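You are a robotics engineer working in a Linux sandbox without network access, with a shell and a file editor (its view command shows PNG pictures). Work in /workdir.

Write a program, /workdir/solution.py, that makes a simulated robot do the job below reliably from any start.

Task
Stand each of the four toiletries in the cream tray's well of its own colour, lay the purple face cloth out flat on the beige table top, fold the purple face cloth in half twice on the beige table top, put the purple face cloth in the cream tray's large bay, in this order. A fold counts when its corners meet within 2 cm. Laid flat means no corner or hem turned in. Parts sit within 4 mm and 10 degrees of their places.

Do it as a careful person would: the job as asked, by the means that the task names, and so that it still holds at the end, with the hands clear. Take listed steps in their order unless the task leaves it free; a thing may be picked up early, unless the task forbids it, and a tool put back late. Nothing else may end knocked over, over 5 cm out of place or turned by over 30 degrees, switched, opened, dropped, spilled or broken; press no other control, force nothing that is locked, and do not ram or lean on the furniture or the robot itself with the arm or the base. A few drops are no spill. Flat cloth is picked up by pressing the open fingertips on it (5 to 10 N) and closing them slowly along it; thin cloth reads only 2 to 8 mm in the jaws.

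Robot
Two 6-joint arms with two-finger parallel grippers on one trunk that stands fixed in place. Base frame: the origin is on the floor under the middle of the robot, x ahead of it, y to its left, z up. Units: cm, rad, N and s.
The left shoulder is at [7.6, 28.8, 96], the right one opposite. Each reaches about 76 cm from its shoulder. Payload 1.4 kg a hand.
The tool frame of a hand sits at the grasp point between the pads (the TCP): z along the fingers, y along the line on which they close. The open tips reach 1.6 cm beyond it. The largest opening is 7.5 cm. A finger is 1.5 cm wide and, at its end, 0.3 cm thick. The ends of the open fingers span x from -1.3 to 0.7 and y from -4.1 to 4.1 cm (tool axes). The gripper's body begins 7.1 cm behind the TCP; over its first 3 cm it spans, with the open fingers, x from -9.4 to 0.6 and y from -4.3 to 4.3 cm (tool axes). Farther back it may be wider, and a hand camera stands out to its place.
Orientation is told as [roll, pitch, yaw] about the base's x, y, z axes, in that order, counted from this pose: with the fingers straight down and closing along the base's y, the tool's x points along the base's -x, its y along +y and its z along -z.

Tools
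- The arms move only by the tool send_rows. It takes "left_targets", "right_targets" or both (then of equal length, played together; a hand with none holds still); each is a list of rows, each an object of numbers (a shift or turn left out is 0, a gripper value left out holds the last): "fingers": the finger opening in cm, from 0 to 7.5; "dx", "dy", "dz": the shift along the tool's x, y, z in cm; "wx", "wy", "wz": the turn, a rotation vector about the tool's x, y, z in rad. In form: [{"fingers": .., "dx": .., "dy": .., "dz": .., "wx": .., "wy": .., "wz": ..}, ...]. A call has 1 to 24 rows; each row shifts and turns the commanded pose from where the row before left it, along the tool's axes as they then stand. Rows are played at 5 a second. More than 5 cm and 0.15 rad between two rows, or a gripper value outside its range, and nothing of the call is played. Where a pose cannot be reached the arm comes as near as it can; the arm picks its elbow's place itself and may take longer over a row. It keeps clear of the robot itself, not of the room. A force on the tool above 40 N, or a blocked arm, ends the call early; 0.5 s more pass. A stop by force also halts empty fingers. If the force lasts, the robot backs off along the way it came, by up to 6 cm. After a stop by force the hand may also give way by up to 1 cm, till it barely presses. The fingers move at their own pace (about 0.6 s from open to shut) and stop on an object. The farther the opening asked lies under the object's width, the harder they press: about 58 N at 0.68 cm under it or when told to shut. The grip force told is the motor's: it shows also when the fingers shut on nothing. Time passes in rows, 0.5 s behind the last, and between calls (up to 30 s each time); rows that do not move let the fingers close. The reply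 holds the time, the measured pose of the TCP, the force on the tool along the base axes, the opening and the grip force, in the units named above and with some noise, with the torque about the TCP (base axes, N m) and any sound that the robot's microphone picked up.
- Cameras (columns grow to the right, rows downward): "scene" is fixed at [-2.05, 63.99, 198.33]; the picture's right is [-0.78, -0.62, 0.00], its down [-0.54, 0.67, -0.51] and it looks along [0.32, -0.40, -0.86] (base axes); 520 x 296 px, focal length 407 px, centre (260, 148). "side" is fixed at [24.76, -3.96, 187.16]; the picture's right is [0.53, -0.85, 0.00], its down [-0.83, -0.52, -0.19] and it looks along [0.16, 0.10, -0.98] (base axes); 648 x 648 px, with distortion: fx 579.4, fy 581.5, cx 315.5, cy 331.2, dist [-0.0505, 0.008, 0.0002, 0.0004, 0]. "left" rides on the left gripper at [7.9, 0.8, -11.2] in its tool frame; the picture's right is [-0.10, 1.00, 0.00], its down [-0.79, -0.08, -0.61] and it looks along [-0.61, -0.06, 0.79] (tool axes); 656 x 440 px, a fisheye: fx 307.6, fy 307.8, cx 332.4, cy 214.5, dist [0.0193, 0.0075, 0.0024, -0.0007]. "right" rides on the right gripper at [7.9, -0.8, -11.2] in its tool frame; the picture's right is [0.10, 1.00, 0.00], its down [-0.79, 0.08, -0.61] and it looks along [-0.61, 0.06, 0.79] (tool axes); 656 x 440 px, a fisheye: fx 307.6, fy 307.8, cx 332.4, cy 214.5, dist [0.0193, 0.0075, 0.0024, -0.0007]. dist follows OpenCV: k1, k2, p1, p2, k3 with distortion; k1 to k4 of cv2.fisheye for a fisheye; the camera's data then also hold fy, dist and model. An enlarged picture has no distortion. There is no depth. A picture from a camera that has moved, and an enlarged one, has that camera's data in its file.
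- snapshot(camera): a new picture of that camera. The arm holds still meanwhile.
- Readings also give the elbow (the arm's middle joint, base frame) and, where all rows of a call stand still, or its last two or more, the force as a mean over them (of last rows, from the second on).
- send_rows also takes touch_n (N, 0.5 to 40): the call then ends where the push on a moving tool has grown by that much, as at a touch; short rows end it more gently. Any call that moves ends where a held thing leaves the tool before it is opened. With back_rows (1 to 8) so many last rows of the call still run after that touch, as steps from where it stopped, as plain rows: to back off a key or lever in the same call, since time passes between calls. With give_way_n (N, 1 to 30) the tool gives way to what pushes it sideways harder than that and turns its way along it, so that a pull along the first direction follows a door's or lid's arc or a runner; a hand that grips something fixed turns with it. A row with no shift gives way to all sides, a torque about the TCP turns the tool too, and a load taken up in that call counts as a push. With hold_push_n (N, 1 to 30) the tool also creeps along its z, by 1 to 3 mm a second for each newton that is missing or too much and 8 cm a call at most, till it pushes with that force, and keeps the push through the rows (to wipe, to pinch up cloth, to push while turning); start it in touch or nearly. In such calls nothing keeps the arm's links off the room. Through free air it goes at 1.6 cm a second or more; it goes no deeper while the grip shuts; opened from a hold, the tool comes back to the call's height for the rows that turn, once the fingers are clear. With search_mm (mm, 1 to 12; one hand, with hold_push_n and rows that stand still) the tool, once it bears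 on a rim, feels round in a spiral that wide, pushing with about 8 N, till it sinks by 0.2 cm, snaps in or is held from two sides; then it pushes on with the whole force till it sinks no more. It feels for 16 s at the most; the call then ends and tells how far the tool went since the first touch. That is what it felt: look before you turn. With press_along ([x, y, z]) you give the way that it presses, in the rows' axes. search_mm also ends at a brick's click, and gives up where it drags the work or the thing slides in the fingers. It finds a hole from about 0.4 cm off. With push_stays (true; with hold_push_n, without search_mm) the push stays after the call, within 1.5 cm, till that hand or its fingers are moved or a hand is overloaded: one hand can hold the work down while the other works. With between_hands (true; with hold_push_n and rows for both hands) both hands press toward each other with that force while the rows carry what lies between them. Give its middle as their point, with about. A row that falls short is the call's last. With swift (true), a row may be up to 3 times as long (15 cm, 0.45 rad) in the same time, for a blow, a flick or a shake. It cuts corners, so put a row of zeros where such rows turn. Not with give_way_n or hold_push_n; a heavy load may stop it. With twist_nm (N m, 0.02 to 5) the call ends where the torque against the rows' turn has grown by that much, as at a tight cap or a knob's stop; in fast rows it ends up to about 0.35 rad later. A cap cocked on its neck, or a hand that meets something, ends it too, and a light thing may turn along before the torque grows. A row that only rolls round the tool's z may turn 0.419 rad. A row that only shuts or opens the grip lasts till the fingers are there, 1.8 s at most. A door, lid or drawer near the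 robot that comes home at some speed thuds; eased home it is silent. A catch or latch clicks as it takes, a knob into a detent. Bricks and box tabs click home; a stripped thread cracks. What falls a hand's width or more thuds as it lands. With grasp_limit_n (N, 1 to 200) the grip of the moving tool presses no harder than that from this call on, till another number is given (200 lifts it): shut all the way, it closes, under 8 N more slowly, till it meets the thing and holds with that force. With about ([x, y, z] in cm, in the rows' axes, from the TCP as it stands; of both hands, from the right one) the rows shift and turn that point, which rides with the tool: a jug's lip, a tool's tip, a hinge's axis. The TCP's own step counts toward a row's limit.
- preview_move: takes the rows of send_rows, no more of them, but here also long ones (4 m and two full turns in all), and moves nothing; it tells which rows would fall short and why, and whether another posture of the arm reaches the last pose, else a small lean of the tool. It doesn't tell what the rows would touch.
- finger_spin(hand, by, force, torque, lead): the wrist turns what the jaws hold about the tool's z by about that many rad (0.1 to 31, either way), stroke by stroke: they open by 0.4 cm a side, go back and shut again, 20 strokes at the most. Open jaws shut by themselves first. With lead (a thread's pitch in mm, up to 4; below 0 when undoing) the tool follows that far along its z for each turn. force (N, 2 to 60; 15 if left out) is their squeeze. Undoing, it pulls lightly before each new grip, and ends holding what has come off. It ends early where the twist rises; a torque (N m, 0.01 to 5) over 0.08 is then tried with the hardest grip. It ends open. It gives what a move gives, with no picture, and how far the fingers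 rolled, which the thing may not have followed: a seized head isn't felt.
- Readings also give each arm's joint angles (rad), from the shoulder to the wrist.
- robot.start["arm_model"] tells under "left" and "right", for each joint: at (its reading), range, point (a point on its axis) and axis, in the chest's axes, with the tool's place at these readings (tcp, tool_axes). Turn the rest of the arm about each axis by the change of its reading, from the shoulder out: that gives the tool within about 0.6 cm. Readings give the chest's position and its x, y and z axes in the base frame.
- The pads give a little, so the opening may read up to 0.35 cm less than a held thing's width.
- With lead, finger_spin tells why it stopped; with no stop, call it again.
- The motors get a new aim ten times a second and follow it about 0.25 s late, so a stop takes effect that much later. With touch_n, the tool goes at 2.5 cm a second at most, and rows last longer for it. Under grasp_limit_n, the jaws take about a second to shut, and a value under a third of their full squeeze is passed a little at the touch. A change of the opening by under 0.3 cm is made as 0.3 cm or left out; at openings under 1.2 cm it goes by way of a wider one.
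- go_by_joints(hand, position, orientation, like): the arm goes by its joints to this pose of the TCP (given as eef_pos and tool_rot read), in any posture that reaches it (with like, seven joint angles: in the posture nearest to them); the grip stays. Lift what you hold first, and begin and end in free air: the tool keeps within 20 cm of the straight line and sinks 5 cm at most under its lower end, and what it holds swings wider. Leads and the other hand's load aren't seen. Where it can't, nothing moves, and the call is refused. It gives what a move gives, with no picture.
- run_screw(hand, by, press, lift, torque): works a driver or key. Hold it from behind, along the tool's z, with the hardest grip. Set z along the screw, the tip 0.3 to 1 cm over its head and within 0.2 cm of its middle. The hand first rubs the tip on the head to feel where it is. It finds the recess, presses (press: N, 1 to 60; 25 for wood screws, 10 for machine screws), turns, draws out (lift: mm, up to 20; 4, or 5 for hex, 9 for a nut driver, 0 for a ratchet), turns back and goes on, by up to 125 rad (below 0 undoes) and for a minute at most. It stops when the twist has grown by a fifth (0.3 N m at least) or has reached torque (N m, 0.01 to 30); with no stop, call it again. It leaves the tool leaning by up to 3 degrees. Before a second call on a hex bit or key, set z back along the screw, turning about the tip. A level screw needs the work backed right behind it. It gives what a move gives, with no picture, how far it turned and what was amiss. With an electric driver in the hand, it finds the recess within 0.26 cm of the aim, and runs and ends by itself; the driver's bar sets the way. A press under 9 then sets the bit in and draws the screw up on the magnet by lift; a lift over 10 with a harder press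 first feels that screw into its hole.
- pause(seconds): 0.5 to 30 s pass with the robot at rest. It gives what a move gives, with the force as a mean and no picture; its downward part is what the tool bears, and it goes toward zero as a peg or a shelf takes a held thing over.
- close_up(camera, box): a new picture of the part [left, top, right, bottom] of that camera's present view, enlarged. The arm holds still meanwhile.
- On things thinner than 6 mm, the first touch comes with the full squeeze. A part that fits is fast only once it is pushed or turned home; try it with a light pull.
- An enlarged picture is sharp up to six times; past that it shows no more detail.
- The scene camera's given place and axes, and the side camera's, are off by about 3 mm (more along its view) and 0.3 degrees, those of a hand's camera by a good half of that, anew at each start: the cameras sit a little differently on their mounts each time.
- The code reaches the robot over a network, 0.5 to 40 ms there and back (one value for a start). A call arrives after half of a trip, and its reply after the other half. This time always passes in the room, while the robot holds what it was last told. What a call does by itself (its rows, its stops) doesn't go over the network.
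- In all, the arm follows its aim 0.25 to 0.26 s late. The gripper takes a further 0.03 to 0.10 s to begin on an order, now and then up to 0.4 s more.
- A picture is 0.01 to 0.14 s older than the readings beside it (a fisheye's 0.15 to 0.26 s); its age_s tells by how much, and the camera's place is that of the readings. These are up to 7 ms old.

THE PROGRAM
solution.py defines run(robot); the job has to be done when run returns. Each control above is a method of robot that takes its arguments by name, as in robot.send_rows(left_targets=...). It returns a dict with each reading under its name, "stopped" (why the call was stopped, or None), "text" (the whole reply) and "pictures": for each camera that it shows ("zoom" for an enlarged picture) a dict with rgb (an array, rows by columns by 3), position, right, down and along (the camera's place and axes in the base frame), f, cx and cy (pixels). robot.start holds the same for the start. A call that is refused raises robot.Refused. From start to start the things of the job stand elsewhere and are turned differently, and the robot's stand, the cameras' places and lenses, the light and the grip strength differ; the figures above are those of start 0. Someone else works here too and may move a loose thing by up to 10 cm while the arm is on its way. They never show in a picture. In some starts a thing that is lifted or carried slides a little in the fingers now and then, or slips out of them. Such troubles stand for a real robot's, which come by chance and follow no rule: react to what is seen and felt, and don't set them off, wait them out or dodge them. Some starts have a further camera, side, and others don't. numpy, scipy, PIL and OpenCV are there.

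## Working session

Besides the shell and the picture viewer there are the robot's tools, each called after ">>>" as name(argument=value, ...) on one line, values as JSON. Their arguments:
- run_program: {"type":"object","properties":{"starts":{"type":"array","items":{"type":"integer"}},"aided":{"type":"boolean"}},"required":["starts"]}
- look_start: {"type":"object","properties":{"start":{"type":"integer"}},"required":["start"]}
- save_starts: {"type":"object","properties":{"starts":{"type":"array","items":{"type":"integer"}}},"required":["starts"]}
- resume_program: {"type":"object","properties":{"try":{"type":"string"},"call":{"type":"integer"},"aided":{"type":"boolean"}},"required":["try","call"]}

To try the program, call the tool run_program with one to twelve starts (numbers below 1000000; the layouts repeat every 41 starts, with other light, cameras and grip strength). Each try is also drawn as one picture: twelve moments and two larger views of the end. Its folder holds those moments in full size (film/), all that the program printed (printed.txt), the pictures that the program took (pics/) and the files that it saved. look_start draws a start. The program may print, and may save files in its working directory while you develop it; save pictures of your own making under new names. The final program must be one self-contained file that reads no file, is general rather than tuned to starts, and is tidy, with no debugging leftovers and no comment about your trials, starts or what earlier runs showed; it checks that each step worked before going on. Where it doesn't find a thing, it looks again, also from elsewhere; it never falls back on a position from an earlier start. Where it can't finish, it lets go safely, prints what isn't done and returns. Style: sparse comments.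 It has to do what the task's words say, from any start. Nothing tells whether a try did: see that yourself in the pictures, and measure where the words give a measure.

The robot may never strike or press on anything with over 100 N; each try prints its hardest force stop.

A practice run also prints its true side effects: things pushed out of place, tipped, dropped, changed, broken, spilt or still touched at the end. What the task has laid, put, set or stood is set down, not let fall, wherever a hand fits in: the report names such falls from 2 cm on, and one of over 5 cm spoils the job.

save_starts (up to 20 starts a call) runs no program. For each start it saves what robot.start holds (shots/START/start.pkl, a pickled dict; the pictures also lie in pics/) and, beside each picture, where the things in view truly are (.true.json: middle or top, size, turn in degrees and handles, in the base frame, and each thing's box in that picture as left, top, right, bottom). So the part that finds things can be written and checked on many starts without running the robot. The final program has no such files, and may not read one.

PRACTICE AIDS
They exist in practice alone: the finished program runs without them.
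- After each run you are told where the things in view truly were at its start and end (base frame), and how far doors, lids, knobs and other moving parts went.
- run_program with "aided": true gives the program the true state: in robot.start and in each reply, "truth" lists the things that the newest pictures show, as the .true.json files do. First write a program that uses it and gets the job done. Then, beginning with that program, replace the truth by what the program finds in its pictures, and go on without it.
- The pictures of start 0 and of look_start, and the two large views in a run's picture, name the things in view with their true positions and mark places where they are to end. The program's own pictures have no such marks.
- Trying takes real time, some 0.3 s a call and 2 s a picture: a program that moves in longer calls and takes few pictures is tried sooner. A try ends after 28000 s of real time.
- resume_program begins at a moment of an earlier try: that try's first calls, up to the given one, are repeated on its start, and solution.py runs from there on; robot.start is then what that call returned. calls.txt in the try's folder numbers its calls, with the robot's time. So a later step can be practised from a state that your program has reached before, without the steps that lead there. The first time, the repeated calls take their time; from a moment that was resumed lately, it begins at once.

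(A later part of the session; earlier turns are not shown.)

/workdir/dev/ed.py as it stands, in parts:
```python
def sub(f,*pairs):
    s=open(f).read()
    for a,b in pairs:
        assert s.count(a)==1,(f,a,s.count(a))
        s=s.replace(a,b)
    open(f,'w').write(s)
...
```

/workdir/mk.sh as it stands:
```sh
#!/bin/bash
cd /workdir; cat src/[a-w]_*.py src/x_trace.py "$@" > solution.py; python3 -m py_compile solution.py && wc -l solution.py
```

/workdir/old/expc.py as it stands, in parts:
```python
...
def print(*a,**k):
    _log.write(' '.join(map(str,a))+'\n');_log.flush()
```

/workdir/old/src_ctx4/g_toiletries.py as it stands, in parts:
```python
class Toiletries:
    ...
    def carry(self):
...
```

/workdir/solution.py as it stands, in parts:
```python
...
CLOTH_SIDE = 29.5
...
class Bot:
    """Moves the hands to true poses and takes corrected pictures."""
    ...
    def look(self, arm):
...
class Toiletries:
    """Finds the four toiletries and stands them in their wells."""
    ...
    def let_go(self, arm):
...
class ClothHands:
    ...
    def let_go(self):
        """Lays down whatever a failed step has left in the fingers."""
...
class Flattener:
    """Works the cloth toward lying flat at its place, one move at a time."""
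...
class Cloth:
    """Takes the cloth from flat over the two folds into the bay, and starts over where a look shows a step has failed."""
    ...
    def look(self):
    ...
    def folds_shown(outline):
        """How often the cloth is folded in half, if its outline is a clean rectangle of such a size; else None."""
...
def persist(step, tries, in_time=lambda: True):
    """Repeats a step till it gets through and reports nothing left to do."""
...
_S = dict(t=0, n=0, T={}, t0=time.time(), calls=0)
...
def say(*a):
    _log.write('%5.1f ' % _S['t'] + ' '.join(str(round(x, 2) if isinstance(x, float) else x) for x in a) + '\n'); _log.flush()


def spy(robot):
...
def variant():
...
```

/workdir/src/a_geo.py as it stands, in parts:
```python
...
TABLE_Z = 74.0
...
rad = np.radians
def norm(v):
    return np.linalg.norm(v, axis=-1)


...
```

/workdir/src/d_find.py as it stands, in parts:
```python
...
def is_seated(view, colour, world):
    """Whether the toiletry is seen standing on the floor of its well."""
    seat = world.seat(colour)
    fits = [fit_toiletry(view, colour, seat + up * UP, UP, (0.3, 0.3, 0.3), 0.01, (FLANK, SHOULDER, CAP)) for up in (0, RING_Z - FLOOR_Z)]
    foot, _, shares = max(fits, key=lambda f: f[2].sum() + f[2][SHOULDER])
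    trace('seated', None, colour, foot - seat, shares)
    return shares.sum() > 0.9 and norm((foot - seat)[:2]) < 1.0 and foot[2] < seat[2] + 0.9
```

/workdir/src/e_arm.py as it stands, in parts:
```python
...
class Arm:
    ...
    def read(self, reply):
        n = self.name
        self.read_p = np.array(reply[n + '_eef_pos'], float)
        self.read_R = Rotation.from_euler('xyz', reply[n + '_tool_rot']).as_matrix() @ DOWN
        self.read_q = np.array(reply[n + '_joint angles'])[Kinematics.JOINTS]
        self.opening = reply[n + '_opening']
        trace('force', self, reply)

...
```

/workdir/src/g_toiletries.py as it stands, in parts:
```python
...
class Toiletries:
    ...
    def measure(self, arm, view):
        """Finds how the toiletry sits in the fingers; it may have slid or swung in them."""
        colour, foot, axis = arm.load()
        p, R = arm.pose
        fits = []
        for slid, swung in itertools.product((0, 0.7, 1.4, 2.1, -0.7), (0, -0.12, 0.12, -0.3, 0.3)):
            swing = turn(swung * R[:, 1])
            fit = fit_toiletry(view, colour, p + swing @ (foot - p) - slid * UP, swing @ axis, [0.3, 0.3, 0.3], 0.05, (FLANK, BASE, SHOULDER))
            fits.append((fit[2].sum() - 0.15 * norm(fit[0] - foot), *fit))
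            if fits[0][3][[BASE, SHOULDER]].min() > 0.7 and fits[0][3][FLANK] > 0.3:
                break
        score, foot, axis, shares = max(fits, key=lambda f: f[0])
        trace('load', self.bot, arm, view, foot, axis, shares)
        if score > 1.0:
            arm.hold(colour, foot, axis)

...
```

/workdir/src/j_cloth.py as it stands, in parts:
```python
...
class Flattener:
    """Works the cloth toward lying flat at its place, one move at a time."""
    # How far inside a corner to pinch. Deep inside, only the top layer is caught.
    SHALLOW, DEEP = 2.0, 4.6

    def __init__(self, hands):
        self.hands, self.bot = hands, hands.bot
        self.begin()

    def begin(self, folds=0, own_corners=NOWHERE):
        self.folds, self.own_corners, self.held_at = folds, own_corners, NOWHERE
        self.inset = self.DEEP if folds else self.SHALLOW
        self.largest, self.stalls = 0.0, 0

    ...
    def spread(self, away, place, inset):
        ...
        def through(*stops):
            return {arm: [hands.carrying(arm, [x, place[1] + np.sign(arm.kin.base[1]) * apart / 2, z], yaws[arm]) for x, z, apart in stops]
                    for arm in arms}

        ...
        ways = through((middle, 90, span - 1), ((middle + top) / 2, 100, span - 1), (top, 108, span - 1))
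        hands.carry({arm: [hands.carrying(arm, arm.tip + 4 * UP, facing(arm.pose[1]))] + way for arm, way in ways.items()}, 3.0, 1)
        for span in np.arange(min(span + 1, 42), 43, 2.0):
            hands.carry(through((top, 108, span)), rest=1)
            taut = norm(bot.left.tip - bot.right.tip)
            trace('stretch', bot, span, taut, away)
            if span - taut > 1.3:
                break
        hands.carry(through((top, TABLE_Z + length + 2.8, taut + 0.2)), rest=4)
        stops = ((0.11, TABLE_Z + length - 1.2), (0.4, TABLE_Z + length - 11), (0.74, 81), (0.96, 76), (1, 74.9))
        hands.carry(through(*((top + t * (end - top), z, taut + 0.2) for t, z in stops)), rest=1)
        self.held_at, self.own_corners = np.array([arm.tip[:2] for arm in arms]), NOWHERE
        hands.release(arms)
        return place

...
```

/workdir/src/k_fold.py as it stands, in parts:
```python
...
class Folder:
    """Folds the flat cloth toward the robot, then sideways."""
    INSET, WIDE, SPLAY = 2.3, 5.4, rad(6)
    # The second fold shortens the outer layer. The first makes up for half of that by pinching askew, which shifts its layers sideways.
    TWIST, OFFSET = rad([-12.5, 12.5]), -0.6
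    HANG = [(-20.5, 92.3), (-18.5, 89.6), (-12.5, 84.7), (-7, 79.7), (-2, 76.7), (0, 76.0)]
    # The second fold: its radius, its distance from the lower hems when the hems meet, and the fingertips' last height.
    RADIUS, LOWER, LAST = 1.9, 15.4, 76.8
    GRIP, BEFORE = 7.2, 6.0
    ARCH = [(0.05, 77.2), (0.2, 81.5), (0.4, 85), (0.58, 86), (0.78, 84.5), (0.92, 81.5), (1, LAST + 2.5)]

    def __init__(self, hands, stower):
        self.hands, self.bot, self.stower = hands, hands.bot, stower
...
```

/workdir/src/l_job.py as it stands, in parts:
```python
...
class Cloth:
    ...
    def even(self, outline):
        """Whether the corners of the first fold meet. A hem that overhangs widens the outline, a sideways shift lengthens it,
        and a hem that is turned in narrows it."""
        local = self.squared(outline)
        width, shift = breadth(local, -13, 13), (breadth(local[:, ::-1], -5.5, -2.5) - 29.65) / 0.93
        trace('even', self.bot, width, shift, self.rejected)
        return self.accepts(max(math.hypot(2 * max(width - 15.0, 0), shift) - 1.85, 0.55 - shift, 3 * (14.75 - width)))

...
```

```bash
cd /workdir; grep -n " load\|seated\|carry" runs/078_start521/log.txt | cut -c1-260 | head -24; echo; cat runs/07[0-8]_start*/log.txt | grep "seated" | cut -c1-120 | awk '{print}' | python3 -c "
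import sys,re
import numpy as np
rows=[]
for l in sys.stdin:
    m=re.findall(r'\[([^\]]*)\]',l)
    if len(m)>=2:
        a=np.array(m[0].split(),float); b=np.array(m[1].split(),float)
        rows.append(np.r_[np.hypot(*a[:2]),a[2],b])
r=np.array(rows); ok=(r[:,2:].sum(1)>0.9)&(r[:,0]<1)&(r[:,1]<0.9)
print(len(r),ok.sum()); np.set_printoptions(precision=2,suppress=True,linewidth=200)
print(np.percentile(r[ok],[0,1,2,5,10,50,90,98,100],axis=0))
q=r[ok]; print(q[(q[:,0]>0.45)|(q[:,5]<0.35)|(q[:,2:].sum(1)<1.3)])
"
```

```text
22: 16.2 carry 13 pink left [34.16 41.58 74.4 ] [0. 0. 1.] 0.0
34: 42.3  load pink off [-0.53  4.05] z 80.96 tilt [0.14 0.54] moved [ 0.06 -0.01 -0.21] share [0.52 0.86 1.   0.  ] true [-0.44  3.92] [81.2, 86.3] 1
55: 58.2 seated 39 pink [ 0.06 -0.07  0.03] [0.17 0.   1.   0.9 ]
56: 58.2 carry 39 green left [26.47 40.2  74.4 ] [0. 0. 1.] 5.0
69: 81.3  load green off [0.95 0.49] z 80.34 tilt [1.22 0.01] moved [-0.02 -0.01  0.13] share [0.56 0.71 0.78 0.  ] true [1.04 0.55] [80.3, 87.8] 2
95:119.6  load green off [  8.43 -33.81] z 76.58 tilt [ 1.35 -1.37] moved [ 0.01 -0.02  0.  ] share [0.33 1.   1.   0.  ] true [  8.34 -33.75] [76.6, 84.1] 2
103:126.1 carry 75 green left [26.25 40.47 74.4 ] [0. 0. 1.] 5.0
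113:138.2  load green off [2.02 1.08] z 77.7 tilt [-17.68  -6.89] moved [ 0.86  0.35 -2.02] share [1.   0.43 1.   0.  ] true [1.14 0.85] [79.8, 87.3] 1
137:171.7  load green off [3.27 1.72] z 81.7 tilt [-1.96 -2.51] moved [ 0.1  -0.01  0.27] share [0.75 1.   1.   0.  ] true [4.24 1.75] [83.2, 91.2] 20
155:200.3  load green off [3.02 0.52] z 81.54 tilt [-0.06 -0.03] moved [0.05 0.01 0.17] share [1.   0.79 1.   0.  ] true [4.04 0.75] [82.9, 90.8] 22
168:225.6  load green off [2.4  1.28] z 81.56 tilt [ 2.18 -1.05] moved [-0.04  0.01 -0.02] share [0.96 0.64 1.   0.  ] true [3.64 1.45] [82.9, 90.9] 24
187:255.3  load green off [3.21 1.48] z 81.62 tilt [-1.25 -0.29] moved [-0.01  0.06  0.2 ] share [1. 1. 1. 0.] true [4.14 1.95] [82.8, 90.8] 21
212:292.1  load green off [  8.86 -33.73] z 76.48 tilt [-0.69 -1.75] moved [-0.   -0.    0.12] share [1. 1. 1. 0.] true [  9.54 -32.85] [77.5, 85.4] 20
220:298.6 carry 165 orange left [41.58 43.04 74.4 ] [0. 0. 1.] 15.0
230:320.0  load orange off [2.46 0.34] z 80.19 tilt [-0.7   1.06] moved [-0.07 -0.05  0.2 ] share [0.73 1.   1.   0.  ] true [2.17 0.38] [80.2, 90.2] 1
239:329.5  load orange off [-12.71 -30.97] z 76.93 tilt [-0.17 -0.33] moved [ 0.13 -0.05 -0.07] share [0.64 1.   1.   0.  ] true [-12.83 -30.92] [77.0, 87.0] 1
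247:335.8 carry 184 orange left [41.55 43.06 74.4 ] [0. 0. 1.] 10.0
257:348.3  load orange off [1.57 1.7 ] z 80.24 tilt [-0.18  1.1 ] moved [ 0.04 -0.13  0.18] share [0.67 0.79 1.   0.  ] true [1.27 1.68] [80.3, 90.3] 1
276:362.0 seated 206 orange [ 0.36  0.03 -0.08] [0.38 0.   1.   0.54]
277:362.0 carry 206 blue left [49.11 44.25 74.4 ] [0. 0. 1.] 20.0
291:383.6 carry 215 green left [32.2  10.15 75.4 ] [-0.87  0.5   0.  ] 22.2
304:411.1  load green off [  5.99 -30.32] z 78.23 tilt [-48.98  29.36] moved [-0.02  0.04 -0.14] share [1. 0. 1. 0.] true [  2.94 -28.35] [76.5, 80.6] 89
312:417.9 carry 231 green right [30.85 15.2  75.4 ] [-0.5  -0.87  0.  ] 10.95
323:443.6  load green off [  4.5  -25.83] z 77.97 tilt [-27.96 -49.48] moved [-0.39 -0.27 -0.42] share [0.9  0.22 1.   0.  ] true [  2.94 -28.75] [76.8, 80.7] 90

389 371
[[ 0.02 -0.29  0.    0.    0.44  0.04]
 [ 0.02 -0.25  0.    0.    0.57  0.25]
 [ 0.02 -0.22  0.    0.    0.78  0.29]
 [ 0.04 -0.19  0.    0.    0.93  0.41]
 [ 0.06 -0.15  0.    0.    1.    0.62]
 [ 0.15 -0.05  0.38  0.    1.    0.96]
 [ 0.35  0.04  0.5   0.    1.    1.  ]
 [ 0.42  0.1   0.62  0.    1.    1.  ]
 [ 0.94  0.86  0.8   0.    1.    1.  ]]
[[ 0.64  0.53  0.45  0.    1.    0.96]
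 [ 0.57  0.7   0.58  0.    1.    1.  ]
 [ 0.12 -0.13  0.38  0.    1.    0.08]
 [ 0.04 -0.05  0.42  0.    1.    0.29]
 [ 0.16 -0.02  0.42  0.    1.    0.29]
 [ 0.19 -0.04  0.42  0.    1.    0.29]
 [ 0.08  0.11  0.33  0.    1.    0.21]
 [ 0.23 -0.19  0.38  0.    1.    0.33]
 [ 0.45 -0.04  0.42  0.    1.    0.96]
 [ 0.58  0.86  0.52  0.    1.    0.96]
 [ 0.2  -0.1   0.54  0.    1.    0.29]
 [ 0.13 -0.05  0.46  0.    1.    0.33]
 [ 0.07  0.07  0.29  0.    1.    0.27]
 [ 0.05 -0.08  0.46  0.    1.    0.33]
 [ 0.92 -0.24  0.38  0.    0.57  0.04]
 [ 0.94 -0.21  0.33  0.    0.57  0.17]]
```

```bash
cd /workdir; cat runs/0[5-7]*_start*/log.txt | grep " load " | python3 -c "
import sys,re
import numpy as np
np.set_printoptions(precision=2,suppress=True,linewidth=200)
n=0
for l in sys.stdin:
    m=re.findall(r'\[([^\]]*)\]',l)
    try:
        tilt=np.array(m[1].split(),float); mv=np.array(m[2].split(),float)
    except Exception as e: continue
    n+=1
    if np.hypot(*tilt)>8 or np.linalg.norm(mv)>1.3: print(l[:230].rstrip())
print(n)
"
```

```text
 39.0  load pink off [-0.06 -0.31] z 79.76 tilt [8.23 2.55] moved [-0.33 -0.15  0.14] share [0.53 0.64 0.   0.  ] true [ 0.16 -0.13] [79.7, 84.8] 1
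196.6  load blue off [1.84 0.  ] z 77.18 tilt [-17.59  -2.23] moved [ 2.06  0.24 -1.93] share [0.89 0.79 1.   0.  ] true [ 0.36 -0.31] [76.1, 87.8] 18
149.2  load orange off [ -3.82 -37.83] z 77.75 tilt [-50.08  27.83] moved [-0.35  0.35 -0.85] share [0.44 0.33 0.79 0.  ] true [ -8.08 -35.4 ] [76.3, 81.5] 98
 56.9  load green off [2.54 1.13] z 78.14 tilt [-19.93  -7.86] moved [ 1.04  0.36 -1.76] share [0.7  0.86 1.   0.  ] true [1.54 0.85] [80.0, 87.6] 2
256.6  load pink off [-0.21  4.49] z 78.59 tilt [  1.83 -18.52] moved [-0.12  0.9  -2.14] share [1.   0.21 1.   0.  ] true [-0.08  3.64] [80.6, 85.7] 1
344.9  load green off [  5.22 -26.2 ] z 78.19 tilt [ 28.37 -49.78] moved [ 0.09 -0.19 -0.03] share [0.44 1.   0.   0.  ] true [  6.95 -29.69] [76.5, 79.8] 91
448.1  load blue off [ -8.74 -35.37] z 78.97 tilt [-49.14 -29.01] moved [-0.38 -0.22  0.04] share [0.86 1.   0.   0.  ] true [-13.43 -38.3 ] [76.0, 81.5] 93
 76.4  load orange off [ 0.76 -0.14] z 78.65 tilt [-3.03  1.01] moved [ 0.26 -0.24 -1.63] share [0.68 0.36 1.   0.  ] true [ 0.43 -0.07] [78.4, 88.5] 2
187.9  load blue off [  3.14 -18.7 ] z 78.86 tilt [-49.47  28.91] moved [-0.   -0.04  0.04] share [0.78 1.   0.56 0.  ] true [ -1.53 -15.86] [76.5, 81.5] 89
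 61.8  load green off [2.52 1.06] z 77.85 tilt [-19.4   -7.35] moved [ 1.03  0.3  -1.81] share [0.87 0.71 1.   0.  ] true [1.64 0.75] [79.7, 87.2] 2
439.8  load blue off [-14.08 -30.69] z 78.77 tilt [ 0.4  57.07] moved [-0.05  0.62  0.01] share [0.83 1.   0.   0.  ] true [-14.17 -25.33] [76.2, 81.2] 91
299.6  load blue off [-17.4  -48.46] z 78.66 tilt [-49.35  29.1 ] moved [-0.01  0.    0.01] share [0.89 1.   1.   0.  ] true [-21.94 -45.93] [76.4, 81.3] 91
151.8  load orange off [ 2.79 -1.86] z 78.38 tilt [-3.93 -0.02] moved [ 0.44 -0.09 -2.31] share [0.53 0.93 1.   0.  ] true [ 2.49 -1.84] [78.0, 88.1] 3
138.2  load green off [2.02 1.08] z 77.7 tilt [-17.68  -6.89] moved [ 0.86  0.35 -2.02] share [1.   0.43 1.   0.  ] true [1.14 0.85] [79.8, 87.3] 1
411.1  load green off [  5.99 -30.32] z 78.23 tilt [-48.98  29.36] moved [-0.02  0.04 -0.14] share [1. 0. 1. 0.] true [  2.94 -28.35] [76.5, 80.6] 89
443.6  load green off [  4.5  -25.83] z 77.97 tilt [-27.96 -49.48] moved [-0.39 -0.27 -0.42] share [0.9  0.22 1.   0.  ] true [  2.94 -28.75] [76.8, 80.7] 90
466.2  load green off [  4.38 -33.83] z 76.76 tilt [11.4  -8.64] moved [-1.2   0.79  0.38] share [0.   0.   0.67 0.  ] true [  5.54 -34.65] [76.4, 83.9] 2
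160.5  load green off [-16.7  -19.81] z 77.8 tilt [-47.93  30.56] moved [-0.19 -0.14 -0.44] share [0.78 0.   0.86 0.  ] true [-19.77 -17.68] [76.8, 80.7] 87
373
```

```bash
cd /workdir; cat > /tmp/e1.py <<'EOF'
exec(open('dev/ed.py').read())
sub('src/g_toiletries.py', ("fits.append((fit[2].sum() - 0.15 * norm(fit[0] - foot), *fit))", "fits.append((fit[2].sum() - 0.15 * norm(fit[0] - foot) - 2.2 * max(norm(fit[1] - axis) - 0.05, 0), *fit))"))
sub('src/d_find.py', ("return shares.sum() > 0.9 and norm((foot - seat)[:2]) < 1.0 and", "return shares.sum() > 1.15 and norm((foot - seat)[:2]) < 0.75 and"))
sub('src/l_job.py', ("0.55 - shift, 3 * (14.75 - width)", "-shift, 3 * (14.5 - width)"))
sub('src/k_fold.py', ("rad([-12.5, 12.5]), -0.6", "rad([-12.5, 12.5]), -0.75"))
sub('src/j_cloth.py', ("""        hands.carry(through((top, TABLE_Z + length + 2.8, taut + 0.2)), rest=4)
        stops = ((0.11, TABLE_Z + length - 1.2), (0.4, TABLE_Z + length - 11), (0.74, 81), (0.96, 76), (1, 74.9))
        hands.carry(through(*((top + t * (end - top), z, taut + 0.2) for t, z in stops)), rest=1)
""", """
        def lay(*stops, rest):
            hands.carry(through(*((top + t * (end - top), max(TABLE_Z + length - sunk, 74.9), taut + 0.2) for t, sunk in stops)), rest=rest)

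        lay((0, -2.8), rest=4)
        if self.brush:
            lay((0.06, 1), (0.2, 2.5), (0.5, 3.0), (0.52, -3.5), (0, -2.8), rest=5)
        if self.flat:
            lay((0.065, 1), (0.31, 2.7), (0.39, 5.5), (0.54, 9.5), (0.7, 14.5), (0.83, length - 7.5), (0.96, length - 2), (1, length), rest=1)
        else:
            lay((0.11, 1.2), (0.4, 11), (0.74, length - 7), (0.96, length - 2), (1, length), rest=1)
"""), ("    SHALLOW, DEEP = 2.0, 4.6\n", "    SHALLOW, DEEP = 2.0, 4.6\n    brush, flat = False, False\n"))
EOF
python3 /tmp/e1.py; grep -n "TABLE_Z *=\|TABLE_Z," src/a_geo.py | head -3; sed -n 150,234p src/x_trace.py | cut -c1-170
```

```text
12:TABLE_Z = 74.0
    cam = cam or ('side' if _S.get('side', True) else 'scene')
    if cam not in _S:
        try:
            _S[cam] = robot.snapshot(camera=cam)['pictures'][cam]
        except robot.Refused:
            _S['side'] = False
            return film(robot, centre, half, tag)
    p = _S[cam]
    d = lifted(centre, 77) - p['position']; z = d @ p['along']
    u, v, s = p['cx'] + p['f'] * (d @ p['right']) / z, p['cy'] + p['f'] * (d @ p['down']) / z, p['f'] * half / z
    h, w = p['rgb'].shape[:2]
    im = robot.close_up(camera=cam, box=[int(max(u - s, 0)), int(max(v - s, 0)), int(min(u + s, w)), int(min(v + s, h))])['pictures']['zoom']['rgb']
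    k = keep(cv2.resize(im, None, fx=400 / max(im.shape), fy=400 / max(im.shape), interpolation=cv2.INTER_AREA), tag)
    say('FILM', k, {a: b for a, b in _S['T'].get('purple face cloth', {}).items() if a not in ('name', 'corners')})


def revive(robot, run, call=10 ** 9):
    import glob
    spy(robot)
    robot.start['pictures'] = pickle.load(open('/workdir/shots/0/start.pkl', 'rb'))['pictures']
    bot = Bot(robot); W = bot.world
    ds = [pickle.load(open(f, 'rb')) for f in sorted(glob.glob('/workdir/runs/%s/v*.pkl' % run))]
    d = [d for d in ds if d.get('calls', 0) <= call][-1]
    W.x, W.known, W.filled, W.loose, W.leaflet = d['x'], d['known'], d['filled'], d.get('loose', {}), d.get('leaflet')
    W.cov = d.get('cov', np.diag(np.square(([0.002] * 6 + [0.002] * 3 + [0.1] * 3) * 2 + [0.1, 0.1, 0.001] + [0.1, 0.1, 0.005] * 2)))
    for arm in bot.arms:
        arm.tint = [e['tint'] for e in ds if e['arm'] == arm.name][0]
    return bot


def spread4():
    c = corners()[:, :2]
    D = np.sort([norm(a - b) for a, b in itertools.combinations(c, 2)])
    return D.round(1).tolist()


def variant():
    import os
    for k in range(1000):
        try:
            os.mkdir('/workdir/view/lock%d' % k)
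            return k
        except FileExistsError:
            pass


def layers(order, way):
    """corners L1..L4 relative to L1: (u away from the robot, v outward, z)"""
    c = corners()[list(order)]; d = c[:, :2] - c[0, :2]; u = left_of(way) * np.sign(left_of(way)[0])
    return 'L1', c[0].round(1).tolist(), 'L2..4', np.c_[d @ u, d @ way, c[:, 2]][1:].round(1).tolist(), 'spread', spread4()[-1]


def zoom_dump(bot, arm, view, c, half=4.5, tag='z'):
    uv = view.project(c); h = half * view.focal[0] / norm(c - view.origin)
    box = np.clip([uv[0] - h, uv[1] - h, uv[0] + h, uv[1] + h], 0, [656, 440] * 2).astype(int).tolist()
    z = bot.robot.close_up(camera=arm.name, box=box)['pictures']['zoom']
    _S['k'] = _S.get('k', 0) + 1
    pickle.dump(dict(rgb=cv2.imencode('.png', z['rgb'][:, :, ::-1])[1], f=z['f'], cx=z['cx'], cy=z['cy'], origin=view.origin, axes=view.axes, C=corners(), at=c, tint=view
    return z


def own(order):
    """like layers, in the frame of the stack's own lower sheet is not known: distances only"""
    c = corners()[list(order)]
    return {'%d%d' % (i + 1, j + 1): round(float(norm(c[i, :2] - c[j, :2])), 1) for i, j in itertools.combinations(range(4), 2)}, c.round(1).tolist()


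def cine(bot, arm, box=(150, 60, 510, 420)):
    time.sleep(0.25)
    im = bot.robot.close_up(camera=arm.name, box=list(box))['pictures']['zoom']['rgb']
    k = keep(np.clip(cv2.resize(im, (420, 420), interpolation=cv2.INTER_AREA) * 1.3, 0, 255).astype(np.uint8), 'c')
    say('CINE', k, arm.tip.round(1).tolist(), arm.opening, corners()[list(_S['order'])].round(1).tolist(), spread4()[-1])


def fold1():
    """top corner minus bottom corner, left and right: (u away from the robot, v to the left, z)"""
    c = corners(); top, bottom = c[_S['idx'][0]], c[_S['idx'][1]]
    v = unit((bottom[0] - bottom[1])[:2]); d = (top - bottom)[:, :2]
    return np.c_[d @ -left_of(v), d @ v, top[:, 2], bottom[:, 2]].round(1).tolist(), 'hems', norm((top[0] - top[1])[:2]).round(1), norm((bottom[0] - bottom[1])[:2]).round


def fold2(side):
    """side: the lifted one (0 left); L1..L4"""
    (t0, t1), (b0, b1) = _S['idx'] if side == 0 else _S['idx'][:, ::-1]
    return layers((b1, t1, t0, b0), np.array([0, -1.0 if side == 0 else 1.0]))
```

```bash
cd /workdir; ls runs | grep "^07[5-7]" | tr '\n' ' '; cat > src/y_cloth.py <<'EOF'


def run(robot):
    spy(robot)
    k = variant()
    Flattener.brush, Flattener.flat = [(False, True), (True, True), (True, False)][k % 3]
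    say('VARIANT', k % 3)
    try:
        bot = Bot(robot)
        toiletries = Toiletries(bot)
        persist(toiletries.survey, 3)
        bot.world.berth = 0.5
        cloth = Cloth(bot, np.median(toiletries.cloth, 0) if len(toiletries.cloth) else None)
        cloth.tray.slides = 9
        real = cloth.even
        cloth.even = lambda o: real(o) and False
        while _S['t'] < 275:
            cloth.rejected = 0
            persist(cloth.step, 1)
        cloth.hands.let_go()
        o = cloth.look()
        say('LAST', o.area / CLOTH_SIDE ** 2, cloth.folds_shown(o))
    except Exception:
        print(traceback.format_exc()[-600:])
    print(_S['t'], _S['calls'], round(time.time() - _S['t0']))
EOF
rm -rf view/lock*; ./mk.sh src/y_cloth.py; python3 dev/undef.py solution.py; cd dev; export OMP_NUM_THREADS=1; timeout 200 python3 fakecloth.py 29 3 | tail -8 | cut -c1-200
```

```text
075_start362 076_start410 076_start412 076_start417 076_start419 076_start423 076_start429 076_start439 076_start443 076_start445 076_start446 076_start448 077_start110 077_start115 077_start156 077_start47 077_start52 077_start69 077_start70 077_start72 077_start74 077_start88 2913 solution.py
undefined set()
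unused ['_', '__init__', 'revive', 'zoom_dump']
unknown attrs set()
  local unused trace {'reply'}
29 [42.5 13.5] 0.5 0.5 draw spread spread F1(0,15 x46 y13.5 s0) F2(l0-1) stow(l0-1 in45 body144 R11 c1.6 l2.3) DONE 176 7s
3 [43.5  8.5] -2.0 slide[ 0. -8.] 0.9 spread spread spread F1(0,4 x46 y8.5 s0) F2(l0-1) stow(l4-1 in44 body45 R19 c1.3 l1.7) DONE slide[0. 8.] 206 7s
```

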